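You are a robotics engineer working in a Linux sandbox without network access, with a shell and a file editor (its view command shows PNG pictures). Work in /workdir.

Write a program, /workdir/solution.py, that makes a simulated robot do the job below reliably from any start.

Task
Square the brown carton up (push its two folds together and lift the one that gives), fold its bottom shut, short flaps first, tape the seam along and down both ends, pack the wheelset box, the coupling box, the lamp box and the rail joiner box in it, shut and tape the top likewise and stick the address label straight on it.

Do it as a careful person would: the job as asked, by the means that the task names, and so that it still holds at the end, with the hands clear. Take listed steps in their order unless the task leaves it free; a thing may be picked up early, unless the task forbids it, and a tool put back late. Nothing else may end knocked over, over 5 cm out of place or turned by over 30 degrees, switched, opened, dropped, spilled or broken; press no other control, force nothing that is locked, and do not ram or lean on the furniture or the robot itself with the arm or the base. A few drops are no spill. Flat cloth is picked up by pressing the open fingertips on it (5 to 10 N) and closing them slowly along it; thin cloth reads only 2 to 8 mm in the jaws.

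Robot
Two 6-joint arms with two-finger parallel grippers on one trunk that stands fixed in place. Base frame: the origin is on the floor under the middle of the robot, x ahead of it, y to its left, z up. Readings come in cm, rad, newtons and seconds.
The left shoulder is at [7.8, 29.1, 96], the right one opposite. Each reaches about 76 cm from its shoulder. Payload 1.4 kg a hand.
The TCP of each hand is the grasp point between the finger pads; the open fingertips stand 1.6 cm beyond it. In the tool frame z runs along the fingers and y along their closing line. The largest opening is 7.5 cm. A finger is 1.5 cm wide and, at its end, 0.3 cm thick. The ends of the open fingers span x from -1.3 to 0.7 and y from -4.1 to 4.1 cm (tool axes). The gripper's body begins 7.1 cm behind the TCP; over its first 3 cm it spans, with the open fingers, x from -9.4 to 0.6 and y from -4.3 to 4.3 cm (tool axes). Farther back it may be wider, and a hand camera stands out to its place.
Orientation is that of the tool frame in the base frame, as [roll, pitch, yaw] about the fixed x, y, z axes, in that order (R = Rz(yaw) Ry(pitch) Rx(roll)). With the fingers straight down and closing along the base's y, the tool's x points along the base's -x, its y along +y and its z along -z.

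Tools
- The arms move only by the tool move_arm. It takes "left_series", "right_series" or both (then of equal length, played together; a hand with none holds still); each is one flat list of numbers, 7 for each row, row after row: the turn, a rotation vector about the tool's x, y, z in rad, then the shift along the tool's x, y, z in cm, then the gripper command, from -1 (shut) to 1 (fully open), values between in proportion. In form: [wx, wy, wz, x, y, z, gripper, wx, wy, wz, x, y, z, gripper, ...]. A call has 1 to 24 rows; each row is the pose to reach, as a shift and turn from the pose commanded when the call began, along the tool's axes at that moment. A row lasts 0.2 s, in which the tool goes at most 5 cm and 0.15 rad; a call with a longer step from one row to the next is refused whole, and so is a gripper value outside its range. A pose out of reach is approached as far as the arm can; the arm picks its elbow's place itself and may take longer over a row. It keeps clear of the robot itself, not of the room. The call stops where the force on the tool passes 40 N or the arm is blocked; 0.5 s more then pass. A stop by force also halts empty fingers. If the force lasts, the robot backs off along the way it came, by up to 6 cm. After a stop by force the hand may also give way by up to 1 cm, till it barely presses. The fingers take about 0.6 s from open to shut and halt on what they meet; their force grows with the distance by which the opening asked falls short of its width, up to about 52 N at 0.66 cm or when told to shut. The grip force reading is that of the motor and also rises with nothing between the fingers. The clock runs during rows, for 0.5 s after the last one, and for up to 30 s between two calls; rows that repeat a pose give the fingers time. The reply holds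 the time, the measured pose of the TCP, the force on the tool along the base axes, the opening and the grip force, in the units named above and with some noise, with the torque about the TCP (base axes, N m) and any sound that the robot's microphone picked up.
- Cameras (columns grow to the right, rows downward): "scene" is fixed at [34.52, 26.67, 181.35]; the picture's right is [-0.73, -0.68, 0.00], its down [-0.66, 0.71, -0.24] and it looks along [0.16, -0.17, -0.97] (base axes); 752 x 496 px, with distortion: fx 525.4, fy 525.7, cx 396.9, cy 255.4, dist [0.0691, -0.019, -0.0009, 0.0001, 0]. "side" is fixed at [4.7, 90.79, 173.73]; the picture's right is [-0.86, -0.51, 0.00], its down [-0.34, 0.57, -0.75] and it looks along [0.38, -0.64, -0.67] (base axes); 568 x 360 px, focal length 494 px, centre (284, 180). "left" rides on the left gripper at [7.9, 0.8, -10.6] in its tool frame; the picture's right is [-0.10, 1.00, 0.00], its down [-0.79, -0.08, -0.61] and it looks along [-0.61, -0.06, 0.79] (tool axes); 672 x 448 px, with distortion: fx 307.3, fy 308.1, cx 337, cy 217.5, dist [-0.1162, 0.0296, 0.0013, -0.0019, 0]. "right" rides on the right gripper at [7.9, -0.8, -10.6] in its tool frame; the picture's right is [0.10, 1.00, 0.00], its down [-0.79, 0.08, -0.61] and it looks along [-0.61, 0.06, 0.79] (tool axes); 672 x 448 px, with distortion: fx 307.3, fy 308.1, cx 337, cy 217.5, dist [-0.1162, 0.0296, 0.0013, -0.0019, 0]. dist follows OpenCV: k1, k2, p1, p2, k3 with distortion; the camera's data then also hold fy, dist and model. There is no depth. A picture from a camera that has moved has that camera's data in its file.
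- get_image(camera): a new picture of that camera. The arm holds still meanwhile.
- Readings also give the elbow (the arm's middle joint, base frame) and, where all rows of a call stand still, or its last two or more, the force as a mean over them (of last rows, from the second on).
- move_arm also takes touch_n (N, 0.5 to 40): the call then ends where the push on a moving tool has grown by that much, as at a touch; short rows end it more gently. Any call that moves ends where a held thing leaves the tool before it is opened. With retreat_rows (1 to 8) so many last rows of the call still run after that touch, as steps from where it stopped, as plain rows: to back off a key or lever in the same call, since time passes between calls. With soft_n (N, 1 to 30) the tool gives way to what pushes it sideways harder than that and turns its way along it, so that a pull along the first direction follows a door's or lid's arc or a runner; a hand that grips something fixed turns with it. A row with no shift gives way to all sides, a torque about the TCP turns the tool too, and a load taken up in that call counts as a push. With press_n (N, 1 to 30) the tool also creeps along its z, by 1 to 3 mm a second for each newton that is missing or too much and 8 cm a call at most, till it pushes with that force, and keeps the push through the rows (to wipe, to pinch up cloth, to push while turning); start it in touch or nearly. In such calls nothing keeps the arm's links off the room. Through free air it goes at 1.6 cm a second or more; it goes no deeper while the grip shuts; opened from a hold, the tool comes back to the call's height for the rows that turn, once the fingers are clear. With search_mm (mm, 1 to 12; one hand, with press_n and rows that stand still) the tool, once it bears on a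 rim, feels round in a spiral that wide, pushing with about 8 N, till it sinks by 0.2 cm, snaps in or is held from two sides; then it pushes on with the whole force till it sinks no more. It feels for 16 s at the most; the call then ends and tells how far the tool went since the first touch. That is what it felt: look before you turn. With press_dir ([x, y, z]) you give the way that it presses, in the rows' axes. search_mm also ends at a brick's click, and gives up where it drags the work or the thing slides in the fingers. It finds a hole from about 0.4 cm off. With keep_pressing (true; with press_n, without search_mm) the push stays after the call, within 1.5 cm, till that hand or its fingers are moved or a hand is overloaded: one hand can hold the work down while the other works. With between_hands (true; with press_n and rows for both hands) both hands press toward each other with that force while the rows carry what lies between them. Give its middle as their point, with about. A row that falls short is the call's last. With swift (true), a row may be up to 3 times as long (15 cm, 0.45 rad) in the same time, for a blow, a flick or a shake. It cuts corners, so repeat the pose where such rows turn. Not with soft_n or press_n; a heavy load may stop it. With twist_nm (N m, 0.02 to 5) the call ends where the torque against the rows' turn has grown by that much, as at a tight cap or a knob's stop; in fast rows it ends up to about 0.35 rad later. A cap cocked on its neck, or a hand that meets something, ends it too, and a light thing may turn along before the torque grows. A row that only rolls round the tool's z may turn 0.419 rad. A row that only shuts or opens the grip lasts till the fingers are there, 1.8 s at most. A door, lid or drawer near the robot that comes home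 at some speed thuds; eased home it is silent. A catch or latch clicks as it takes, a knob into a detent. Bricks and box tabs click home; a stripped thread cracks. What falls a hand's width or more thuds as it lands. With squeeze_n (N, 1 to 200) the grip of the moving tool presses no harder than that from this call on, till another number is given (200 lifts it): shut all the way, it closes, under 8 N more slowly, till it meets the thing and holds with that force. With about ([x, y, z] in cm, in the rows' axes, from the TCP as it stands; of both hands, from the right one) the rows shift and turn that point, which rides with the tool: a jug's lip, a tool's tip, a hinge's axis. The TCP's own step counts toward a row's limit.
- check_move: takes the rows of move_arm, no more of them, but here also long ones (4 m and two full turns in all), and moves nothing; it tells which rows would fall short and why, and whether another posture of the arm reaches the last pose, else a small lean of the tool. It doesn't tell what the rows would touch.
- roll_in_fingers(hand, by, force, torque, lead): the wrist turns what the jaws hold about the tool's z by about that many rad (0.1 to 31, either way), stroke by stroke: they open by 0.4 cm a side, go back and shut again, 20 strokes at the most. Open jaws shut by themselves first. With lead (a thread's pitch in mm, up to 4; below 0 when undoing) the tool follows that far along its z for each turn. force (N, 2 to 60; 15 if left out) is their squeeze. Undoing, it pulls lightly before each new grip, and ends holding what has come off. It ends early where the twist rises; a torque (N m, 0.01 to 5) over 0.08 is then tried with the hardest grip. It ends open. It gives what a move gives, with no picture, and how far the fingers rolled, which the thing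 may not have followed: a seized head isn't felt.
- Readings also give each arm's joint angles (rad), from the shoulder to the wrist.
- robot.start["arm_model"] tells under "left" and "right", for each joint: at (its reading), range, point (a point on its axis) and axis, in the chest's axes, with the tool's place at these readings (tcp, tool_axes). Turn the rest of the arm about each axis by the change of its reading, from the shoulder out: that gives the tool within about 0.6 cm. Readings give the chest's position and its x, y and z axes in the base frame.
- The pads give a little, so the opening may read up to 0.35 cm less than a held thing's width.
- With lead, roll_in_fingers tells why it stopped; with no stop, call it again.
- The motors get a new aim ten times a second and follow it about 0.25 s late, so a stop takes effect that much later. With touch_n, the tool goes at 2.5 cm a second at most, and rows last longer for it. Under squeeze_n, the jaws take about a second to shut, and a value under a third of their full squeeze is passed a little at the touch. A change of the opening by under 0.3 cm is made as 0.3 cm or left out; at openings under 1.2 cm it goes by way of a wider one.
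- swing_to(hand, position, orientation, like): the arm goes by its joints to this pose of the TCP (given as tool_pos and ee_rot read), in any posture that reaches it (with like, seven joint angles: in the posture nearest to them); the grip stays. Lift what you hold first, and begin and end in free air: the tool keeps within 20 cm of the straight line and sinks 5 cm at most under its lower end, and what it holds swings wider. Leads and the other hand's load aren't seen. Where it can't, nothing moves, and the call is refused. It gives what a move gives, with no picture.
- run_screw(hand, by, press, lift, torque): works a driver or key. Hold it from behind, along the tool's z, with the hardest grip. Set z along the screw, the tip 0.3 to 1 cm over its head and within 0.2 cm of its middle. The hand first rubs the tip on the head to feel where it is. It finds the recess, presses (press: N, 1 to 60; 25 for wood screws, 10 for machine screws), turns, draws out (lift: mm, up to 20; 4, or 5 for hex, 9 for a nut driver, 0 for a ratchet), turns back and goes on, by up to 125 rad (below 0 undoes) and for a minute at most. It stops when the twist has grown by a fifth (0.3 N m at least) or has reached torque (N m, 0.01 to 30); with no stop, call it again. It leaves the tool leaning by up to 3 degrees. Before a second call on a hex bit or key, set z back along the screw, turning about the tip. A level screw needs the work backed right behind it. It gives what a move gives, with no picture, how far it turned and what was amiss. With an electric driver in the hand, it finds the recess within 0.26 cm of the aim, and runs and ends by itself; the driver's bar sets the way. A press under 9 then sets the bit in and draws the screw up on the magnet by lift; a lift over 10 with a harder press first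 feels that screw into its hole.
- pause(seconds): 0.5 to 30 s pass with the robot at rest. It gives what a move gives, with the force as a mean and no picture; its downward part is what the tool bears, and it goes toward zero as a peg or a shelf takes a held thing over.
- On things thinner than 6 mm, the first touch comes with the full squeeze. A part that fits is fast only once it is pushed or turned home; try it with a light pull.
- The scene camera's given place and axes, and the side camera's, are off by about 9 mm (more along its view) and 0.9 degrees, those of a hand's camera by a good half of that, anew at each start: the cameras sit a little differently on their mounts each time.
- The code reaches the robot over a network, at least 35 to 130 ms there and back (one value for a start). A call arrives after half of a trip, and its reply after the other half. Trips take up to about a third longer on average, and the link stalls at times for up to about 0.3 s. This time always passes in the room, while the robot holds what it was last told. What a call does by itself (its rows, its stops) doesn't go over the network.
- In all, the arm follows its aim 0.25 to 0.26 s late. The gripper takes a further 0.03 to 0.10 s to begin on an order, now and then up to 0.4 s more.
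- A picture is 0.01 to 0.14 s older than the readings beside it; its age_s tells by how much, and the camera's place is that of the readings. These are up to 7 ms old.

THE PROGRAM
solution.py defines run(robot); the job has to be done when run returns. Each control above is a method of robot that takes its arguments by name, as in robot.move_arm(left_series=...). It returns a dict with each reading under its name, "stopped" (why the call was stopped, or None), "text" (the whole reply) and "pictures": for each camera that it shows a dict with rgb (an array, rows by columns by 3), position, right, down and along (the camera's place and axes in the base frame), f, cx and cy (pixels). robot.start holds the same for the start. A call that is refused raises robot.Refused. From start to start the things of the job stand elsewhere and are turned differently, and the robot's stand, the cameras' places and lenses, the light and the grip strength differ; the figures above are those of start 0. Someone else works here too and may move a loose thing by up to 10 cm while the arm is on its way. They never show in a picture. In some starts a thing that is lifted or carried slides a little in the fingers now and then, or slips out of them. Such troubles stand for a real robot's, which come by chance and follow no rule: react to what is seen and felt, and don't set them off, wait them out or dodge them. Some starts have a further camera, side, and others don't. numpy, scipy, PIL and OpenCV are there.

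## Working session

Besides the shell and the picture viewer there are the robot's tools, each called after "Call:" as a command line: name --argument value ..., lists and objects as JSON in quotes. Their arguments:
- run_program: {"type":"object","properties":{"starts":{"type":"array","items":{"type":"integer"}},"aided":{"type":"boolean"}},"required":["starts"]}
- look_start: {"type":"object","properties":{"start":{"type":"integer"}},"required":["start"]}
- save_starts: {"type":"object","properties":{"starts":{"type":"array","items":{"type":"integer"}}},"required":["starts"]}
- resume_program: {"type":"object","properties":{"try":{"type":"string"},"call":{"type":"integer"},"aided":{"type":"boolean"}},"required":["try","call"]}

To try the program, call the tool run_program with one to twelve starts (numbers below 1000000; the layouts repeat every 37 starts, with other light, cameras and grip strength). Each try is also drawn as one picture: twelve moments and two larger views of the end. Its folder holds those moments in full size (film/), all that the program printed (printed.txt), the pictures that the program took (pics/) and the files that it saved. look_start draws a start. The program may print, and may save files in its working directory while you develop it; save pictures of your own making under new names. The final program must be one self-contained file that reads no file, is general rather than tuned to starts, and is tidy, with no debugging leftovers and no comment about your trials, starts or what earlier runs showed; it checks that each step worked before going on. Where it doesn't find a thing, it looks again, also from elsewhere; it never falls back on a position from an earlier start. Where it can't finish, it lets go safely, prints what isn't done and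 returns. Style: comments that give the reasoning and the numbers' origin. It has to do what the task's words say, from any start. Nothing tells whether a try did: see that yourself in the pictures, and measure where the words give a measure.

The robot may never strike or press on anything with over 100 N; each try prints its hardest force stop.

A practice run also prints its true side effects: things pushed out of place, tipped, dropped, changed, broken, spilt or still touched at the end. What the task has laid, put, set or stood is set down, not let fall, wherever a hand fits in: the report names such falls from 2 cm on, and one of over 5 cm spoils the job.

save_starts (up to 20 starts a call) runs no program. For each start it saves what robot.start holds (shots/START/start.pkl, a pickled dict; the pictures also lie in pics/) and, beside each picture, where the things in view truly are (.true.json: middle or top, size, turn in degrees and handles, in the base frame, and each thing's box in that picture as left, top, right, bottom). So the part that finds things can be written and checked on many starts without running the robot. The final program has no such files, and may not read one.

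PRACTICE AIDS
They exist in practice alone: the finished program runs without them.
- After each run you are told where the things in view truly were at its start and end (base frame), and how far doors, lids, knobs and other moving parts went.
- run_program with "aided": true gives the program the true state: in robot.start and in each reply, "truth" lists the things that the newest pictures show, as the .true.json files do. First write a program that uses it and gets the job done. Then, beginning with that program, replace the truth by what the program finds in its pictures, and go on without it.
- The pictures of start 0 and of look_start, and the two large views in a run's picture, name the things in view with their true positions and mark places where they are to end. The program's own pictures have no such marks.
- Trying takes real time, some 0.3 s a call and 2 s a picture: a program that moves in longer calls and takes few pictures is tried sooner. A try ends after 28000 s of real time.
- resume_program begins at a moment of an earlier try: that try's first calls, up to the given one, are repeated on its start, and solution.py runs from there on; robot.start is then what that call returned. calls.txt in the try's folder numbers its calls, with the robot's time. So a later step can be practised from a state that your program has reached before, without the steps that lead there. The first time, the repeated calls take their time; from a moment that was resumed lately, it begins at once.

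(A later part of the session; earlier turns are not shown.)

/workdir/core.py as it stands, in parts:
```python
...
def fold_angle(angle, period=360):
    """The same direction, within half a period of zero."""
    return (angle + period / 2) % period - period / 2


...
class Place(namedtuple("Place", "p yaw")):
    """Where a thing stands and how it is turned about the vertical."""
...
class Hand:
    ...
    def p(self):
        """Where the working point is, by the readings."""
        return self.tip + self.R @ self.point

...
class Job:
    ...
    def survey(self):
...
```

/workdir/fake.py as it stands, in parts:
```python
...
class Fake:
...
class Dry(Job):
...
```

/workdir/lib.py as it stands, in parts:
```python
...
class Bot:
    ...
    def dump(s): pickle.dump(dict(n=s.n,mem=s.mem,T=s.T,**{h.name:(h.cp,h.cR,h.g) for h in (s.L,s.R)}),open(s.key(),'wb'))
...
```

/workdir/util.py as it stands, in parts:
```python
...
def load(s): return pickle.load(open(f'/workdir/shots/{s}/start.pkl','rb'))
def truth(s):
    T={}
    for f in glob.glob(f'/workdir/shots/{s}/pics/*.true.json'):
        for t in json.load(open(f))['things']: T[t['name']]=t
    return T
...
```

```bash
cd /workdir; cat src/d_vision.py; cat src/e_calib.py
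```

```text
# ---------------------------------------------------------------------------------------
# Seeing: a thing is found by laying its outline and colours over the picture
# ---------------------------------------------------------------------------------------

# Hue (degrees) of each colour, and how far it may stray under a colour cast.
HUES = {"red": (0, 16), "orange": (31, 12), "yellow": (50, 14), "green": (140, 45),
        "blue": (218, 22)}
DIRECTIONS = 12   # edges are sorted into so many directions


class Shape:
    """What a thing looks like in its own axes: solid blocks, edges and coloured spots."""

    def __init__(self):
        self.blocks, self.points, self.tangents, self.spots = [], [], [], {}

    def edge(self, start, end, spacing=0.7):
        count = int(length(end - start) / spacing) + 1
        shares = (np.arange(count)[:, None] + 0.5) / count
        self.points.append(start + (end - start) * shares)
        self.tangents.append(np.tile((end - start) / length(end - start), (count, 1)))

    def outline(self, corners, spacing=0.7):
        for start, end in zip(corners, np.roll(corners, 1, axis=0)):
            self.edge(start, end, spacing)

    def ring(self, middle, radius):
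        self.outline([middle + radius * vec(cos(a), sin(a), 0) for a in range(0, 360, 12)])

    def sheet(self, corner, a, b, open_start=False, open_end=False):
        """A rectangle of card that spans a and b from its corner. An end that runs on into
        the next sheet is open: it shows no edge."""
        self.edge(corner, corner + b)
        self.edge(corner + a, corner + a + b)
        for start, is_open in ((corner, open_start), (corner + b, open_end)):
            if not is_open:
                self.edge(start, start + a)
        u, v = a / length(a), b / length(b)
        self.blocks.append(Block(corner + (a + b) / 2, np.column_stack([u, v, np.cross(u, v)]),
                                 vec(length(a), length(b), 0.03) / 2))

    def cuboid(self, middle, size, spacing=0.7):
        half = vec(*size) / 2
        top = middle + half * np.array([(1, 1, 1), (1, -1, 1), (-1, -1, 1), (-1, 1, 1)])
        self.outline(top, spacing)
        self.outline(top - Z * size[2], spacing)
        for corner in top:
            self.edge(corner, corner - Z * size[2], spacing)
        self.blocks.append(Block(vec(*middle), LEVEL, half))

    def paint(self, colour, xs, ys, zs):
        grid = np.stack(np.meshgrid(xs, ys, zs), -1).reshape(-1, 3)
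        self.spots[colour] = np.vstack([self.spots.get(colour, grid[:0]), grid])


def hidden(points, eye, blocks, slack=0.25):
    """Which points have a block between them and the eye, not counting one they lie on."""
    if not blocks:
        return np.zeros(len(points), bool)
    start, halves = in_blocks(points, blocks)
    ray = in_blocks(eye, blocks)[0] - start
    distance = length(ray)
    ray /= distance[..., None]
    ray[np.abs(ray) < 1e-6] = 1e-6
    a, b = (-halves - start) / ray, (halves - start) / ray
    enters, leaves = np.minimum(a, b).max(-1), np.maximum(a, b).min(-1)
    return ((leaves > np.maximum(enters, slack)) & (leaves < distance)).any(-1)


class View:
    """One picture, freed of distortion, with maps of its edges and colours."""

    def __init__(self, picture, covers=(), shrink=1):
        self.eye = vec(*picture["position"])
        self.axes = np.array([picture[name] for name in ("right", "down", "along")], float)
        self.focal = vec(picture["f"], picture.get("fy", picture["f"])) / shrink
        self.centre = (vec(picture["cx"], picture["cy"]) + 0.5) / shrink - 0.5
        self.covers = list(covers)
        lens = np.vstack([np.column_stack([np.diag(self.focal), self.centre]), Z])
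        distortion = vec(*picture.get("dist", [0] * 5))
        rgb = cv2.resize(picture["rgb"], None, fx=1 / shrink, fy=1 / shrink, interpolation=cv2.INTER_AREA)
        filled = cv2.undistort(np.ones(rgb.shape[:2], np.float32), lens, distortion)
        self.filled = cv2.erode(filled, np.ones((7, 7)), borderValue=0)
        self.rgb = rgb = cv2.undistort(rgb, lens, distortion)
        self.hue, self.saturation, self.value = cv2.split(
            cv2.cvtColor(cv2.GaussianBlur(rgb, (0, 0), 0.8).astype(np.float32) / 255,
                         cv2.COLOR_RGB2HSV))

        # Logarithms make an edge as strong in shadow as in light. Card on wood differs
        # more in tint than in brightness, so the two tints count double.
        red, green, blue = cv2.split(np.log(rgb.astype(np.float32) + 15))
        layers = [cv2.GaussianBlur(layer, (0, 0), blur) for layer, blur in (
            ((red + green + blue) / 3, 0.7), (2 * (red - green), 1.2), (2 * (green - blue), 1.2))]
        slopes = np.array([np.gradient(layer) for layer in layers])
        across = [np.sqrt(((slopes[:, 0] * float(cos(a)) - slopes[:, 1] * float(sin(a))) ** 2).sum(0))
                  for a in np.arange(DIRECTIONS) * 180 / DIRECTIONS]
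        # An edge changes the picture across itself but not along itself. A step of 2 % a
        # pixel counts half, so that faint card edges weigh nearly as much as black on white.
        excess = [np.maximum(across[k] - across[k - DIRECTIONS // 2], 0) for k in range(DIRECTIONS)]
        self.edges = np.array([cv2.GaussianBlur(e / (e + 0.02), (0, 0), 0.7) for e in excess])
        # Where the edges lie amid others, as in print, a match says little.
        self.edges -= np.array([cv2.blur(e, (11, 11)) for e in self.edges]) * 0.5
        # A cut edge shows its flutes, a pattern that changes the picture in every direction.
        busy = np.min([cv2.GaussianBlur(slope, (0, 0), 1.3) for slope in across], 0)
        busy = np.maximum(busy - 1.2 * np.median(busy), 0)
        self.colours = {"flutes": busy / (busy + 0.015)}

    def moved(self, error):
        """The same picture from a camera that is shifted and turned by these six numbers."""
        view = copy.copy(self)
        view.eye, view.axes = self.eye + error[:3], self.axes @ turn(error[3:]).T
        return view

    def colour(self, name):
        """From 0 to 1: how well each pixel has this colour."""
        if name not in self.colours:
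            saturation, value = self.saturation, self.value
            if name == "white":
                match = np.clip((0.35 - saturation) * 6, 0, 1) * np.clip((value - 0.4) * 5, 0, 1)
            elif name == "dark":
                match = np.clip((0.45 - value) * 5, 0, 1) * np.clip((0.6 - saturation) * 5, 0, 1)
            elif name == "card":
                match = (np.abs(self.hue - 31) < 16) * np.clip(saturation * 8 - 1.6, 0, 1)
            elif name == "slot":   # a thin line that is darker than both its sides
                depth = cv2.morphologyEx(np.log(value + 0.05), cv2.MORPH_BLACKHAT, np.ones((7, 7)))
                match = np.clip(cv2.dilate(depth, np.ones((3, 3))) * 6 - 0.3, 0, 1)
            elif name == "slate":
                match = (np.abs(self.hue - 205) < 45) * np.clip(saturation * 8, 0, 1)
            else:
                hue, stray = HUES[name]
                match = (np.exp(-(fold_angle(self.hue - hue) / stray) ** 2)
                         * np.clip(saturation / 0.7, 0, 1))
            self.colours[name] = match.astype(np.float32)
        return self.colours[name]

    def pixels(self, points):
        local = (points - self.eye) @ self.axes.T
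        return local[..., :2] / np.maximum(local[..., 2:], 1) * self.focal + self.centre

    def traces(self, points, ahead):
        """For bits of edge from points to ahead: their pixels, normals and directions."""
        uv = self.pixels(points)
        run = self.pixels(ahead) - uv
        angle = np.arctan2(run[..., 1], run[..., 0])
        return (uv, np.stack([-np.sin(angle), np.cos(angle)], -1),
                np.round(angle / np.pi * DIRECTIONS).astype(int) % DIRECTIONS)

    def shows(self, points):
        inside = sample(self.filled[None], self.pixels(points), 0) > 0.9
        return inside & ~hidden(points, self.eye, self.covers)

    def readings(self, shape, places, spread=0):
        """What the maps show on the shape's edges, and then on its spots of each colour, at
        each of the places (rows of x, y, z, yaw); with each, which points are in view.

        What is hidden is worked out at the first place, so the others must lie near it.
        With a spread, an edge may be that many pixels off.
        """
        c, s = cos(places[:, 3:]), sin(places[:, 3:])
        eye = Place(places[0, :3], places[0, 3]).local(self.eye)

        def placed(points):
            x, y, z = points.T
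            return np.stack([c * x - s * y, s * x + c * y, z + 0 * c], -1) + places[:, None, :3]

        points, tangents = np.vstack(shape.points), np.vstack(shape.tangents)
        keep = ~hidden(points, eye, shape.blocks)
        points, ahead = placed(points[keep]), placed(points[keep] + tangents[keep] * 0.3)
        uv, _, direction = self.traces(points, ahead)
        yield sample(self.spread(spread), uv, direction), self.shows(points[0])
        for name, spots in shape.spots.items():
            spots = placed(spots[~hidden(spots, eye, shape.blocks)])
            yield sample(self.colour(name)[None], self.pixels(spots), 0), self.shows(spots[0])

    def match(self, shape, places, spread=0):
        """How well the shape fits at each of the places. What is covered counts a little
        against a place, or a sliver would fit best."""
        edges, *tints = [(values * clear).sum(-1) / (clear.sum() + 0.15 * (~clear).sum() + 1e-6)
                         for values, clear in self.readings(shape, places, spread)]
        return edges + 0.5 * sum(tints) / max(len(tints), 1)

    def evidence(self, shape, place):
        """For choosing between shapes. It is summed, not averaged: each edge or spot that
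        is there counts for a shape, and each that is missing counts against it."""
        edges, *tints = self.readings(shape, np.array([[*place.p, place.yaw]]))
        return (edges[0][0] - 0.15) @ edges[1] + sum(2 * (values[0] - 0.4) @ clear for values, clear in tints)

    def spread(self, reach):
        if reach not in self.colours:
            patch = np.ones((2 * reach + 1,) * 2, np.uint8)
            self.colours[reach] = np.array([cv2.dilate(e, patch) for e in self.edges])
        return self.colours[reach]

    def polish(self, shape, place, step=0.5):
        """Climbs from a place to the best fit nearby; gives that place and its score."""
        radius = length(np.vstack(shape.points)[:, :2]).mean()
        moves = np.array([(x, y, 0, np.degrees(a / radius))
                          for x in (0, -1, 1) for y in (0, -1, 1) for a in (0, -1, 1)])
        best = np.append(place.p, place.yaw)
        while step > 0.04:
            scores = self.match(shape, best + moves * step)
            best = best + moves[scores.argmax()] * step
            step *= 0.5 if scores.argmax() == 0 else 0.9
        return Place(best[:3], best[3]), scores.max()

    def find(self, shape, guess, reach, swing):
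        """The best fit within reach (cm in x and y) and swing (degrees) of a guess."""
        radius = length(np.vstack(shape.points)[:, :2]).mean()
        # A grid whose nearest node is at most three pixels off, tile by tile.
        step = 5 * length(guess.p - self.eye) / self.focal[0]
        yaws = guess.yaw + both_ways(swing, np.degrees(step / radius))
        tile = np.stack(np.meshgrid(*[both_ways(3 * step, step)] * 2, [0]), -1).reshape(-1, 3)
        leads, reach = [], np.broadcast_to(reach, 2) + step / 2
        for x in both_ways(reach[0] + 3 * step, 7 * step):
            for y in both_ways(reach[1] + 3 * step, 7 * step):
                nodes = [node for node in tile + (x, y, 0) if (np.abs(node[:2]) < reach + 1e-3).all()]
                for sector in np.array_split(np.sort(yaws), int(swing / 20) + 1):
                    sector = sector[np.argsort(np.abs(sector - sector.mean()))]
                    places = np.array([(*guess.p + node, yaw) for yaw in sector for node in nodes])
                    scores = self.match(shape, places, spread=2)
                    leads.append((scores.max(), places[scores.argmax()]))
        leads.sort(key=lambda lead: -lead[0])
        fits = [self.polish(shape, Place(row[:3], row[3]), step / 2) for _, row in leads[:5]]
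        return max(fits, key=lambda fit: fit[1])

    def confirms(self, shape, place, enough, within):
        """Whether the thing is still at its place, and fits nowhere near much better."""
        near, score = self.polish(shape, place)
        best, best_score = self.find(shape, place, 12, 5)
        return (score > enough and length(near.p - place.p) < within
                and (length(best.p - place.p) < within or best_score < 1.15 * score))


def both_ways(reach, step):
    """0, then steps to either side as far as reach."""
    count = int(reach / step + 1e-6)
    return np.array(sorted(range(-count, count + 1), key=abs)) * step


def sample(maps, uv, layer):
    """Values of the maps between their pixels."""
    uv = np.clip(uv, 0, vec(*maps.shape[:0:-1]) - 1.001)
    (u, v), (s, t) = np.moveaxis(uv.astype(int), -1, 0), np.moveaxis(uv % 1, -1, 0)
    return ((maps[layer, v, u] * (1 - s) + maps[layer, v, u + 1] * s) * (1 - t)
            + (maps[layer, v + 1, u] * (1 - s) + maps[layer, v + 1, u + 1] * s) * t)


def box_shape(name, size):
    """A small box about the middle of its foot. White print covers the middle of its top."""
    colour, (long, wide, high) = BOXES[name][0], size
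    shape = Shape()
    shape.cuboid(Z * high / 2, (long, wide, high), spacing=0.4)
    along, across = np.linspace(-0.43, 0.43, 7) * long, np.linspace(-0.4, 0.4, 5) * wide
    shape.paint(colour, along, across[[0, -1]], high)
    shape.paint(colour, along[[0, -1]], across, high)
    return shape


def board_shape():
    shape = Shape()
    x, y = BOARD[0] / 2, BOARD[1] / 2
    shape.outline([vec(x, y, 0), vec(x, -y, 0), vec(-x, -y, 0), vec(-x, y, 0)], spacing=1.5)
    shape.paint("slate", np.linspace(1 - x, x - 1, 15), (1 - y, y - 1), 0)
    shape.paint("slate", (1 - x, x - 1), np.linspace(1 - y, y - 1, 7), 0)
    return shape


def label_shape(on_feeder):
    """The label about its middle, the overhanging end toward -x."""
    shape = Shape()
    x, y = LABEL[0] / 2, LABEL[1] / 2
    shape.outline([vec(x, y, 0), vec(x, -y, 0), vec(-x, -y, 0), vec(-x, y, 0)], spacing=0.4)
    shape.paint("white", np.linspace(0.4 - x, x - 0.4, 9), (0.4 - y, y - 0.4), 0)
    if on_feeder:
        shape.paint("dark", np.linspace(-2, 7.5, 6), (-5, 5), 0)
        shape.paint("dark", (6.6, 7.7), np.linspace(-4, 4, 5), 0)
    return shape


def gun_shape():
    """The tape gun on its side, about the point of the bench under its handle's middle."""
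    shape = Shape()
    shape.cuboid(Z * 2.9, (13, 2.2, 3.4))
    shape.paint("red", np.linspace(-6, 6, 12), (-0.4, 0.4), 4.6)
    hub = vec(13, 2.45, 5.5)
    shape.ring(hub, 5.5)
    shape.ring(hub, 3.8)
    shape.paint("red", hub[0] + vec(-2, 0, 2), hub[1] + vec(-2, 0, 2), hub[2])
    shape.ring(vec(23.5, -3.3, 5.5), 1.25)
    return shape


def flat_shape():
    """The flat carton about the middle of its lower long wall; from above only the left
    and the back wall show, with their flaps and the slots between them."""
    shape = Shape()
    left, crease, right = HALF_Y, HALF_Y - 2 * HALF_X, -HALF_Y - 2 * HALF_X
    shape.outline([vec(OPEN, left, 0.9), vec(OPEN, right, 0.9),
                   vec(-OPEN, right, 0.9), vec(-OPEN, left, 0.9)])
    shape.edge(vec(-OPEN, crease, 1.2), vec(OPEN, crease, 1.2))
    for x in (-LONG_HINGE, LONG_HINGE):
        shape.edge(vec(x, left, 1.2), vec(x, right, 1.2), spacing=2)
    shape.paint("slot", np.outer((-1, 1), np.linspace(5.2, 11.2, 8)).ravel(), crease, 1.0)
    shape.paint("card", np.linspace(1 - OPEN, OPEN - 1, 8), np.linspace(right + 1, left - 1, 10), 1.0)
    return shape


def fingertip_shape(hand, view):
    """The outline of the last 3 cm of the shut fingers, drawn at the height of their tips."""
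    points = np.array([(x, y * thick, -back) for y in (-1, 1) for x, thick, back in (
        (0.4, 0.3, 0.3), (-1.1, 0.2, 0.3), (0.4, 0.7, 3.3), (-4.1, 0.3, 3.3))])
    rays = hand.tip + points @ hand.R.T - view.eye
    level = view.eye - hand.tip + rays * (hand.tip - view.eye)[2] / rays[:, 2:]
    hull = cv2.convexHull(level[:, :2].astype(np.float32), returnPoints=False)[:, 0]
    shape = Shape()
    for a, b in zip(hull, np.roll(hull, 1)):
        if max(points[a, 2], points[b, 2]) > -3:
            shape.edge(level[a], level[b], spacing=0.2)
    # The finger has a recess of the same shape; only its outline has no finger beside it.
    rim = np.vstack(shape.points)
    outward = np.cross(np.vstack(shape.tangents), Z)
    outward *= np.sign((outward * (rim - level.mean(0))).sum(1))[:, None]
    shape.spots = {"finger": rim - 0.4 * outward, "beside": rim + 0.5 * outward}
    return shape


class Carton(namedtuple("Carton", "place lying foot_shut shear near far left right taped",
                        defaults=(0, 0, 0, 0, 0, False))):
    """The opened carton. Its place is the middle of its walls. The end that is worked on
    next is up, or faces the robot while it lies; the other end is its foot. Shear is how
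    many degrees its corners are out of square, the far (or upper) wall to the left.
    The next four are how far the flaps of the working end are folded."""

    def grounded(self):
        """The same, with its middle at the height that the bench gives it."""
        height = MID_X * cos(self.shear) + CARD / 2 if self.lying else SHUT if self.foot_shut else OPEN
        return self._replace(place=self.place._replace(p=vec(*self.place.p[:2], BENCH + height)))

    def shape(self):
        shape = Shape()
        across, along, up = (ry(-90) if self.lying else LEVEL).T
        slant = across * cos(self.shear) + along * sin(self.shear)
        walls = ((-slant * MID_X, along * MID_Y, LONG_HINGE, self.near),
                 (slant * MID_X, along * MID_Y, LONG_HINGE, self.far),
                 (along * MID_Y, slant * MID_X, SHORT_HINGE, self.left),
                 (-along * MID_Y, slant * MID_X, SHORT_HINGE, self.right))
        rims = []
        for middle, half, hinge, fold in walls:
            inward = np.cross(up, half) / length(half)
            inward *= -np.sign(inward @ middle)
            foot = hinge if self.foot_shut else hinge + FLAP
            shape.sheet(middle - half - up * foot, 2 * half, up * (foot + hinge), open_end=abs(fold) < 25)
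            flap = FLAP * (up * cos(fold) + inward * sin(fold))
            shape.sheet(middle - half * 0.97 + up * hinge, 1.94 * half, flap, open_start=True, open_end=self.taped)
            if flap[2] > 2:
                rims.append(middle + up * hinge + flap + half * np.linspace(-0.9, 0.9, 15)[:, None])
        if rims:
            shape.spots["flutes"] = np.vstack(rims)
        for x in (-TAPE / 2, TAPE / 2) if self.taped else ():
            shape.edge(vec(x, -END, SHUT), vec(x, END, SHUT))
        return shape

    def block(self):
        flaps = min(self.near, self.far, self.left, self.right)
        top, foot = SHUT + FLAP * max(cos(flaps), 0), SHUT if self.foot_shut else OPEN
        long = 2 * (END + MID_X * abs(sin(self.shear)))
        if self.lying:
            return block(self.place, ((foot - top) / 2, 0, 0), (top + foot, long, 2 * MID_X + CARD))
        return block(self.place, (0, 0, (top - foot) / 2), (2 * MID_X + CARD, long, top + foot))

    def mended(self, view):
        """The same, moved by the little that makes it fit the view."""
        place = view.polish(self.shape(), self.place)[0]
        return self if place.differs(self.place, 1.5, 5) else self._replace(place=place)

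    def limits(self, name):
        """Left alone, a flap springs back but doesn't fold any further. A short flap stays
        down under a long one."""
        if name == "shear":
            return -75, 45
        held = name in ("left", "right") and max(self.near, self.far) > 25
        return 70 if held else -15, min(getattr(self, name) + 20, 93)

    def with_angles(self, view, unknown):
        """Tries the unknown angles in turn, and mends the place after each round."""
        carton = self
        for steps in both_ways(100, 5), both_ways(6, 2):
            for name in unknown:
                low, high = self.limits(name)
                angles = [a for a in getattr(carton, name) + steps if low <= a <= high]
                carton = max([carton] + [carton._replace(**{name: a}).grounded() for a in angles],
                             key=lambda c: view.evidence(c.shape(), c.place))
            carton = carton._replace(place=view.polish(carton.shape(), carton.place)[0])
        return carton

    def fit(self, view, unknown):
        """The carton as the view shows it, and the score."""
        fits = [view.polish(self.shape(), self.place), view.find(self.shape(), self.place, 12, 35)]
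        place = fits[int(fits[1][1] > 1.05 * fits[0][1])][0]
        carton = self._replace(place=place)
        if unknown and not self.taped:
            # From above, a flap's lean can pass for a shift of the whole, so both are tried.
            shifts = ([(0, 0)] + [(1.2, 0), (-1.2, 0)] * ("far" in unknown)
                      + [(0, 1.2), (0, -1.2)] * ("left" in unknown))
            carton = max((self._replace(place=Place(place.at(x, y, 0), place.yaw)).with_angles(view, unknown)
                          for x, y in shifts), key=lambda c: view.evidence(c.shape(), c.place))
        return carton, view.polish(carton.shape(), carton.place)[1]


# ---------------------------------------------------------------------------------------
# Calibrating. The joints' zeros are off by up to 5 degrees, the cameras by up to one.
# The things on the bench have known sizes and heights, and all three cameras see them:
# least squares finds the errors with which all the pictures agree.
# ---------------------------------------------------------------------------------------

def spreads(shift, angle):
    return np.append([shift] * 3, [np.radians(angle)] * 3)


class Calibration:
    """Errors holds what is wrong with each camera, arm, hand picture and thing's place;
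    scales holds how much is usual. A sight gives a view as it is under some errors."""

    def __init__(self, hands, things, scene):
        self.things, self.tips = things, []
        self.scales = {"scene": spreads(0.6, 0.55), **{name: vec(3, 3, 3) for name in things}}
        for hand in hands:
            self.scales[hand.name] = np.append(np.radians((0.6, 0.6, 0.6, 3, 2, 3)), (0.2, 0.1, 0.1))
            self.scales[hand.name, "camera"] = spreads(0.35, 0.35)
        self.errors = {name: 0 * scale for name, scale in self.scales.items()}
        self.sights = [lambda errors: scene.moved(errors["scene"])]

    def place(self, name, errors):
        place, (x, y, yaw) = self.things[name][1], errors[name]
        return Place(place.p + (x, y, 0), place.yaw + yaw)

    def edges(self, view):
        """The bits of edge that a view should show: for each thing, their starts and ends."""
        bits = {}
        for name, (shape, _) in self.things.items():
            place = self.place(name, self.errors)
            points, tangents = np.vstack(shape.points), np.vstack(shape.tangents)
            world = points @ place.R.T + place.p
            keep = (~hidden(points, place.local(view.eye), shape.blocks) & view.shows(world)
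                    & ((world - view.eye) @ view.axes[2] > 5))
            bits[name] = np.array([points, points + 0.3 * tangents])[:, keep]
        return bits

    def placed(self, bits, errors):
        places = {name: self.place(name, errors) for name in bits}
        return np.concatenate([bits[name] @ place.R.T + place.p for name, place in places.items()], 1)

    def add_fingertips(self, view, hand):
        """From a scene picture. The fingers are told by being grey and new since the first
        picture, as their brightness depends on the light."""
        first = self.sights[0](self.errors)
        change = cv2.GaussianBlur(np.log((view.rgb + 15.0) / (first.rgb + 15.0)), (0, 0), 0.8)
        finger = np.clip(np.abs(change).max(-1) * 5 - 0.5, 0, 1) * np.clip((0.4 - view.saturation) * 6, 0, 1)
        view.colours.update(finger=finger, beside=1 - finger)
        place, score = view.find(fingertip_shape(hand, view), Place(hand.tip, 0), 4.5, 0)
        if score > 0.8:
            self.tips.append((hand, hand.joints, view.pixels(place.p)))

    def add_hand_picture(self, view, hand):
        """The joints' play moves each picture a little more. To begin with, it takes up the
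        whole turn that brings the things' edges onto those in the picture."""
        key, joints = len(self.sights), hand.joints
        self.scales[key] = spreads(0.12, 0.3)
        self.errors[key] = np.zeros(6)

        def sight(errors):
            arm = Arm(hand.side, errors[hand.name])
            return arm.carry(view, joints, errors[hand.name, "camera"]).moved(errors[key])

        def score(play):
            uv, _, direction = guess.moved(play).traces(*bits)
            return sample(guess.spread(2), uv, direction).mean()

        guess = sight(self.errors)
        bits = self.placed(self.edges(guess), self.errors)
        if bits.shape[1] > 100:
            turns = np.stack(np.meshgrid(both_ways(8, 1), both_ways(8, 1), both_ways(8, 2)), -1).reshape(-1, 3)
            self.errors[key] = max(np.pad(np.radians(turns) @ guess.axes, ((0, 0), (3, 0))), key=score)
        self.sights.append(sight)

    def edge_misses(self, sight, reach):
        """Looks across each bit of edge for the picture's edge. Gives a function that tells,
        for any errors, by how much the two miss each other."""
        view = sight(self.errors)
        bits = self.edges(view)
        uv, normals, direction = view.traces(*self.placed(bits, self.errors))
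        offsets = both_ways(reach, 0.25)[:, None]
        values = sample(view.edges, uv + offsets[..., None] * normals, direction) - 0.1 * (offsets / reach) ** 2
        offsets = offsets[values.argmax(0)]
        found = uv + offsets * normals
        # Neighbouring bits share their errors, so each counts as if it were 3 pixels off.
        # One that lies far off has likely found another edge.
        weights = np.clip(values.max(0) / 0.4, 0, 1) / 3 / np.hypot(1, 2.5 * offsets[:, 0] / reach)
        return lambda errors: weights * (
            (sight(errors).pixels(self.placed(bits, errors)[0]) - found) * normals).sum(1)

    def tip_misses(self, errors):
        view = self.sights[0](errors)
        return np.ravel([view.pixels(Arm(hand.side, errors[hand.name]).forward(joints)[0]) - pixel
                         for hand, joints, pixel in self.tips])

    def solve(self):
        scales = np.concatenate(list(self.scales.values()))
        cuts = np.cumsum([len(scale) for scale in self.scales.values()])[:-1]
        plays = 6 * (len(self.sights) - 1)

        def unpacked(x):
            return dict(zip(self.scales, np.split(x * scales, cuts)))

        def misses(x):
            errors = unpacked(x)
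            return np.concatenate([x] + [term(errors) for term in terms])

        x = np.concatenate(list(self.errors.values())) / scales
        for reach, patience in zip((4, 4, 3, 3, 3, 2, 2, 2), (30, 10, 5, 3, 2, 2, 2, 2)):
            terms = [self.edge_misses(sight, reach) for sight in self.sights] + [self.tip_misses]
            now = misses(x)
            slopes = np.array([misses(x + 0.01 * step) - now for step in np.eye(len(x))]).T / 0.01
            # A match that stays far off is likely false, and counts less and less.
            weights = 1 / np.hypot(1, now / patience)
            weights[:len(x) - plays] = 1
            x = x - np.linalg.lstsq(slopes * weights[:, None], now * weights, rcond=None)[0]
            self.errors = unpacked(x)
```

```bash
cd /workdir; cat util.py | head -40; cat t_su.py; ls; python3 - <<'E'
import json
t=json.load(open('shots/3/pics/000_scene.true.json')) if True else None
print(json.dumps(t)[:1500])
E
```

```text
import numpy as np, cv2, json, glob, pickle
from PIL import Image
def load(s): return pickle.load(open(f'/workdir/shots/{s}/start.pkl','rb'))
def truth(s):
    T={}
    for f in glob.glob(f'/workdir/shots/{s}/pics/*.true.json'):
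        for t in json.load(open(f))['things']: T[t['name']]=t
    return T
def loadpic(path):
    p=json.load(open(path.replace('.png','.json')))
    p={k:(np.array(v) if isinstance(v,list) else v) for k,v in p.items()}
    p['rgb']=np.array(Image.open(path).convert('RGB'))
    return p
def project(p,X):
    X=np.asarray(X,float)
    d=X-p['position']
    z=d@p['along']; x=d@p['right']/z; y=d@p['down']/z
    k=p.get('dist')
    if k is not None:
        r2=x*x+y*y; g=1+k[0]*r2+k[1]*r2*r2+k[4]*r2**3
        x,y=x*g+2*k[2]*x*y+k[3]*(r2+2*x*x), y*g+k[2]*(r2+2*y*y)+2*k[3]*x*y
    return np.stack([p['f']*x+p['cx'],p.get('fy',p['f'])*y+p['cy']],-1)
def ray(p,uv):
    uv=np.asarray(uv,float)
    xd=(uv[...,0]-p['cx'])/p['f']; yd=(uv[...,1]-p['cy'])/p.get('fy',p['f'])
    x,y=xd,yd
    k=p.get('dist')
    if k is not None:
        for _ in range(20):
            r2=x*x+y*y; g=1+k[0]*r2+k[1]*r2*r2+k[4]*r2**3
            x,y=(xd-2*k[2]*x*y-k[3]*(r2+2*x*x))/g,(yd-k[2]*(r2+2*y*y)-2*k[3]*x*y)/g
    return x[...,None]*p['right']+y[...,None]*p['down']+p['along']
def onz(p,uv,z):
    r=ray(p,uv); return p['position']+r*((z-p['position'][2])/r[...,2])[...,None]
def top(p,z,x0=25,x1=90,y0=-45,y1=70,s=10,grid=True):
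    xs=x1-np.arange(int((x1-x0)*s))/s; ys=y1-np.arange(int((y1-y0)*s))/s
    X=np.stack(list(np.meshgrid(xs,ys,indexing='ij'))+[np.full((len(xs),len(ys)),z)],-1)
    uv=project(p,X).astype(np.float32)
    im=cv2.remap(p['rgb'],uv[...,0],uv[...,1],cv2.INTER_CUBIC)
    if grid:
import util; from dev import *
rig=Rig(type('R',(),{'start':util.load(31)}))
def g(hand,P,turned,across,tilt,out=0):
    R=P.R@ry(turned); m=vec(*P.p[:2],BENCH+OPEN*sin(turned)+7.6*cos(turned)+.5)
    return Goal(m+R@vec(2.6-OPEN-out,hand.side*MID_Y,across),R@aim(0,tilt),gap=4.5)
for x,y in((45,14),(48,14),(48,19.5)):
 for h in rig.hands:
  for across in(1,-2):
    print(x,y,h.name[0],across,end=': ')
    for yaw in(45,0,-10,-16,-22):
        print(' | y%d'%yaw,*['%3.0f'%np.degrees(h.joints_for(g(h,Place(vec(x,y,0),yaw if yaw<1 else -4),45 if yaw>1 else 90,across,t))[1]) for t in(108,118,128,138)],end='')
    print()
__pycache__
aik.py
build.py
ck
core.py
crop.py
dev.py
dry0.txt
dry1.txt
e1.py
ed.py
fake.py
fitk.py
geo.py
gt.pkl
kin.py
last.sh
lib.py
model.pkl
mont.py
pics
plan.py
r1.py
reach1.py
reach2.py
reach3.py
reach4.py
reach5.py
runs
s1.py
s2.py
s3.py
s4.py
s5.py
s6.py
shots
solution.py
solution_dev.py
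src
src_bak_ctx7
start0
states
steps.py
t1.py
t_ba.py
t_ba2.py
t_ba3.py
t_bar.py
t_body.py
t_body2.py
t_bx.py
t_cal.py
t_cal2.py
t_cal3.py
t_cf.py
t_cf2.py
t_cf3.py
t_cf4.py
t_depth.py
t_flat.py
t_gt.py
t_gt2.py
t_lay.py
t_ov.py
t_pk.py
t_pk2.py
t_pose.py
t_pose2.py
t_pose3.py
t_show.py
t_static.py
t_su.py
t_w.py
t_x.py
tab.py
tab2.py
tab3.py
tab4.py
tops.py
tr.py
util.py
v
vis.py
x1.py
x2.py
x3.py
x4.py
x5.py
{"time_s": 0.0, "things": [{"name": "brown carton", "centre": [44.9, 33.0, 80.2], "size": [21.0, 9.1, 0.4], "yaw": -79.0, "tilt": 0, "foot_top_z": [80.0, 80.3]}, {"name": "wheelset box", "centre": [70.1, -20.5, 83.1], "size": [7.0, 4.0, 3.4], "yaw": 165.0, "tilt": 0, "foot_top_z": [81.4, 84.8], "box": [492, 136, 519, 177]}, {"name": "brown carton inside", "top": [41.0, 32.2, 87.6], "size": [19.8, 13.3], "yaw": -79.0}, {"name": "coupling box", "centre": [72.7, -11.5, 82.6], "size": [6.2, 4.2, 2.4], "yaw": 167.0, "tilt": 0, "foot_top_z": [81.4, 83.8], "box": [446, 133, 471, 168]}, {"name": "lamp box", "centre": [60.2, -17.8, 82.8], "size": [7.2, 3.6, 2.8], "yaw": 163.0, "tilt": 0, "foot_top_z": [81.4, 84.2], "box": [486, 183, 512, 225]}, {"name": "rail joiner box", "centre": [62.9, -8.8, 82.7], "size": [5.2, 3.6, 2.6], "yaw": 163.0, "tilt": 0, "foot_top_z": [81.4, 84.0], "box": [441, 180, 464, 212]}, {"name": "address label", "centre": [50.1, -10.1, 88.9], "size": [7.6, 11.4, 0.0], "yaw": 75.0, "tilt": 0, "foot_top_z": [88.8, 89.0], "box": [448, 217, 497, 282]}, {"name": "label feeder", "centre": [47.6, -9.4, 85.1], "size": [12.0, 11.8, 7.5], "yaw": 75.0, "tilt": 0, "foot_top_z": [81.4, 88.9], "box": [431, 227, 506, 304]}, {"name": "brown carton back bottom flap", "centre": [39.6, 17.1, 81.1], "handles": [[37.4, 13.2, 81.1]], "moves": "turns", "axis": [0.2, -0.98, 0.0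], "pivot": [43.2, 17.9, 81.1], "now": 0.0, "shut_open": [90.0, 0.0], "box": [347, 292, 390, 336]}, {"name": "br
```

```bash
cd /workdir; cat > t_tab.py <<'E'
import util; from dev import *
for s in range(37):
    T=util.truth(s); b=T['spares board']; g=T['red tape gun']; c=T['brown carton']; l=T['address label']
    B=Place(vec(*b['centre']),fold_angle(b['yaw'],180)); 
    if b['size'][0]<b['size'][1]: B=B._replace(yaw=fold_angle(b['yaw']+90,180))
    C=np.array([B.at(x*21,y*9.5,0) for x in(-1,1) for y in(-1,1)])
    h=vec(*g['handles'][0]); gy=fold_angle(g['yaw'],180)
    front=min(C[:,0].min(),h[0]-6.5*cos(gy))
    card=[t['centre'] for n,t in T.items() if 'card' in n]
    print(s,'front %.0f edge %.0f | board %s %.0f | label %s | gun %s %.0f | flat %s %.0f'%(front,C[:,1].max(),B.p[:2],B.yaw,vec(*l['centre'][:2]),h[:2],gy,vec(*c['centre'][:2]),c['yaw']+90),'card',card)
E
python3 t_tab.py
```

```text
Traceback (most recent call last):
  File "/workdir/t_tab.py", line 3, in <module>
    T=util.truth(s); b=T['spares board']; g=T['red tape gun']; c=T['brown carton']; l=T['address label']
                                            ~^^^^^^^^^^^^^^^^
KeyError: 'red tape gun'
```

```bash
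cd /workdir; sed -i "s/g=T\['red tape gun'\]/g=T.get('red tape gun',{'handles':[[0,0,0]],'yaw':0})/" t_tab.py; python3 t_tab.py
```

```text
0 front -6 edge -3 | board [ 62.  -12.9] -2 | label [ 73.  -13.2] | gun [0. 0.] 0 | flat [48.3 27.5] 23 card []
1 front -6 edge -8 | board [ 51.  -17.5] 0 | label [ 62.  -17.5] | gun [0. 0.] 0 | flat [43.  20.5] 0 card []
2 front -6 edge -7 | board [ 56.7 -17.7] -2 | label [ 67.7 -18. ] | gun [0. 0.] 0 | flat [50.9 20.3] 1 card []
3 front -6 edge 2 | board [ 60.8 -13. ] -15 | label [ 50.1 -10.1] | gun [0. 0.] 0 | flat [44.9 33. ] 11 card []Traceback (most recent call last):
  File "/workdir/t_tab.py", line 3, in <module>
    T=util.truth(s); b=T['spares board']; g=T.get('red tape gun',{'handles':[[0,0,0]],'yaw':0}); c=T['brown carton']; l=T['address label']
                       ~^^^^^^^^^^^^^^^^
KeyError: 'spares board'
```

```bash
cd /workdir; python3 - <<'E'
import util
for s in (0,4,31): print(s,[k for k in util.truth(s) if 'carton' not in k])
E
ls shots/4/pics; cat t_lay.py | head -30
```

```text
0 ['wheelset box', 'coupling box', 'lamp box', 'rail joiner box', 'address label', 'spares board']
4 ['wheelset box', 'coupling box', 'lamp box', 'rail joiner box', 'address label']
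31 ['wheelset box', 'coupling box', 'lamp box', 'rail joiner box', 'address label', 'spares board', 'label feeder']
000_left.json
000_left.png
000_left.true.json
000_right.json
000_right.png
000_right.true.json
000_scene.json
000_scene.png
000_scene.true.json
000_side.json
000_side.png
000_side.true.json
import util,numpy as np
for n in range(37):
    T=util.truth(n); f=lambda k:'%s %3.0f'%(np.round(T[k]['centre'][:2]).astype(int),T[k]['yaw']+90) if k in T else '?'
    print(n,'board',f('spares board'),'lab',f('address label'),'leaf',f('leaflet'),end=' | ' if n%2==0 else '\n')
```

```bash
cd /workdir; cat > t_tab.py <<'E'
import util,sys; sys.argv=sys.argv[:1]
from fake import *
out={}
for s in range(37):
    r=Fake(util.load(s)); j=Dry(r); j.rest=lambda *a:None; j.calibrate=lambda v:None; j.survey(); P=j.places; out[s]=(P,j.front,j.board_edge)
    print(s,'front %.0f edge %.0f'%(j.front,j.board_edge),*['| %s %.0f,%.0f %.0f'%(k[:5],*P[k].p[:2],P[k].yaw) for k in('board','label','gun','flat carton')],flush=True)
import pickle; pickle.dump(out,open('layouts.pkl','wb'))
E
OMP_NUM_THREADS=1 python3 t_tab.py
```

```text
0 front 40 edge -4 | board 61,-14 -2 | label 72,-15 -2 | gun 46,45 0 | flat  48,26 25
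1 front 30 edge -6 | board 51,-15 1 | label 62,-15 0 | gun 36,43 1 | flat  43,23 1
2 front 35 edge -7 | board 56,-17 -2 | label 67,-17 -2 | gun 41,41 7 | flat  50,21 1
3 front 35 edge 5 | board 60,-10 -15 | label 49,-7 165 | gun 42,55 -2 | flat  44,36 12
4 front 41 edge -14 | board 62,-24 0 | label 73,-23 0 | gun 47,37 -11 | flat  50,15 7
5 front 30 edge -18 | board 51,-28 0 | label 62,-28 0 | gun 37,35 2 | flat  43,7 -3
6 front 36 edge -6 | board 57,-15 0 | label 68,-15 0 | gun 43,42 7 | flat  49,21 -4
7 front 39 edge -12 | board 61,-22 0 | label 72,-22 0 | gun 45,42 -3 | flat  51,22 -15
8 front 39 edge -12 | board 60,-22 -0 | label 72,-22 -0 | gun 47,44 -5 | flat  50,19 -8
9 front 34 edge -5 | board 57,-19 -12 | label 47,-16 168 | gun 40,48 -2 | flat  47,31 -1
10 front 41 edge -2 | board 62,-12 -1 | label 74,-12 -1 | gun 48,51 -8 | flat  48,26 -1
11 front 36 edge -13 | board 57,-23 -0 | label 68,-23 -0 | gun 42,36 -1 | flat  49,15 0
12 front 40 edge -12 | board 62,-22 -0 | label 73,-22 -0 | gun 47,37 2 | flat  50,16 7
13 front 34 edge -6 | board 55,-16 0 | label 66,-16 0 | gun 42,48 -9 | flat  46,25 -5
14 front 36 edge -1 | board 58,-11 1 | label 69,-11 1 | gun 43,51 -6 | flat  47,26 6
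15 front 36 edge -8 | board 57,-18 -1 | label 68,-18 -1 | gun 44,44 4 | flat  51,18 8
16 front 35 edge -1 | board 56,-11 0 | label 66,-11 0 | gun 42,44 10 | flat  48,26 2
17 front 34 edge -7 | board 56,-17 1 | label 66,-17 1 | gun 40,40 -5 | flat  46,19 13
18 front 35 edge -4 | board 56,-14 0 | label 67,-14 0 | gun 42,46 6 | flat  46,23 1
19 front 41 edge -3 | board 64,-19 -17 | label 75,-22 -17 | gun 49,47 2 | flat  52,26 6
20 front 36 edge -19 | board 58,-30 -3 | label 69,-30 -3 | gun 43,32 4 | flat  46,11 -2
21 front 41 edge 3 | board 62,-8 -3 | label 74,-8 -3 | gun 49,54 6 | flat  52,28 -8
22 front 38 edge -7 | board 61,-16 -1 | label 72,-17 -1 | gun 44,47 -3 | flat  51,23 -18
23 front 35 edge -4 | board 56,-13 -0 | label 67,-13 -0 | gun 43,47 8 | flat  48,27 6
24 front 30 edge -19 | board 52,-29 1 | label 63,-29 1 | gun 37,30 0 | flat  43,9 0
25 front 41 edge -19 | board 64,-29 0 | label 75,-28 0 | gun 47,29 1 | flat  51,10 -8
26 front 35 edge -20 | board 56,-30 -0 | label 67,-30 -0 | gun 44,32 -2 | flat  48,8 5
27 front 34 edge -7 | board 55,-17 -1 | label 66,-17 -1 | gun 42,46 1 | flat  49,23 -5
28 front 42 edge -3 | board 63,-13 0 | label 74,-13 0 | gun 49,47 -1 | flat  51,26 10
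29 front 38 edge -12 | board 59,-22 0 | label 70,-21 0 | gun 44,43 -7 | flat  52,14 -0
30 front 30 edge -8 | board 51,-18 0 | label 62,-18 0 | gun 38,45 -8 | flat  46,17 5
31 front 35 edge -8 | board 56,-18 -0 | label 68,-18 -0 | gun 42,41 0 | flat  49,20 -0
32 front 30 edge -11 | board 51,-21 -0 | label 62,-21 -0 | gun 38,38 -1 | flat  43,17 -0
33 front 34 edge -4 | board 56,-14 1 | label 67,-14 1 | gun 40,45 1 | flat  47,25 1
34 front 35 edge -8 | board 56,-18 0 | label 67,-17 0 | gun 42,40 -0 | flat  48,20 1
35 front 30 edge -12 | board 51,-22 -1 | label 62,-22 -1 | gun 37,37 0 | flat  43,16 -0
36 front 35 edge -3 | board 56,-13 0 | label 67,-13 1 | gun 41,40 15 | flat  48,26 1
```

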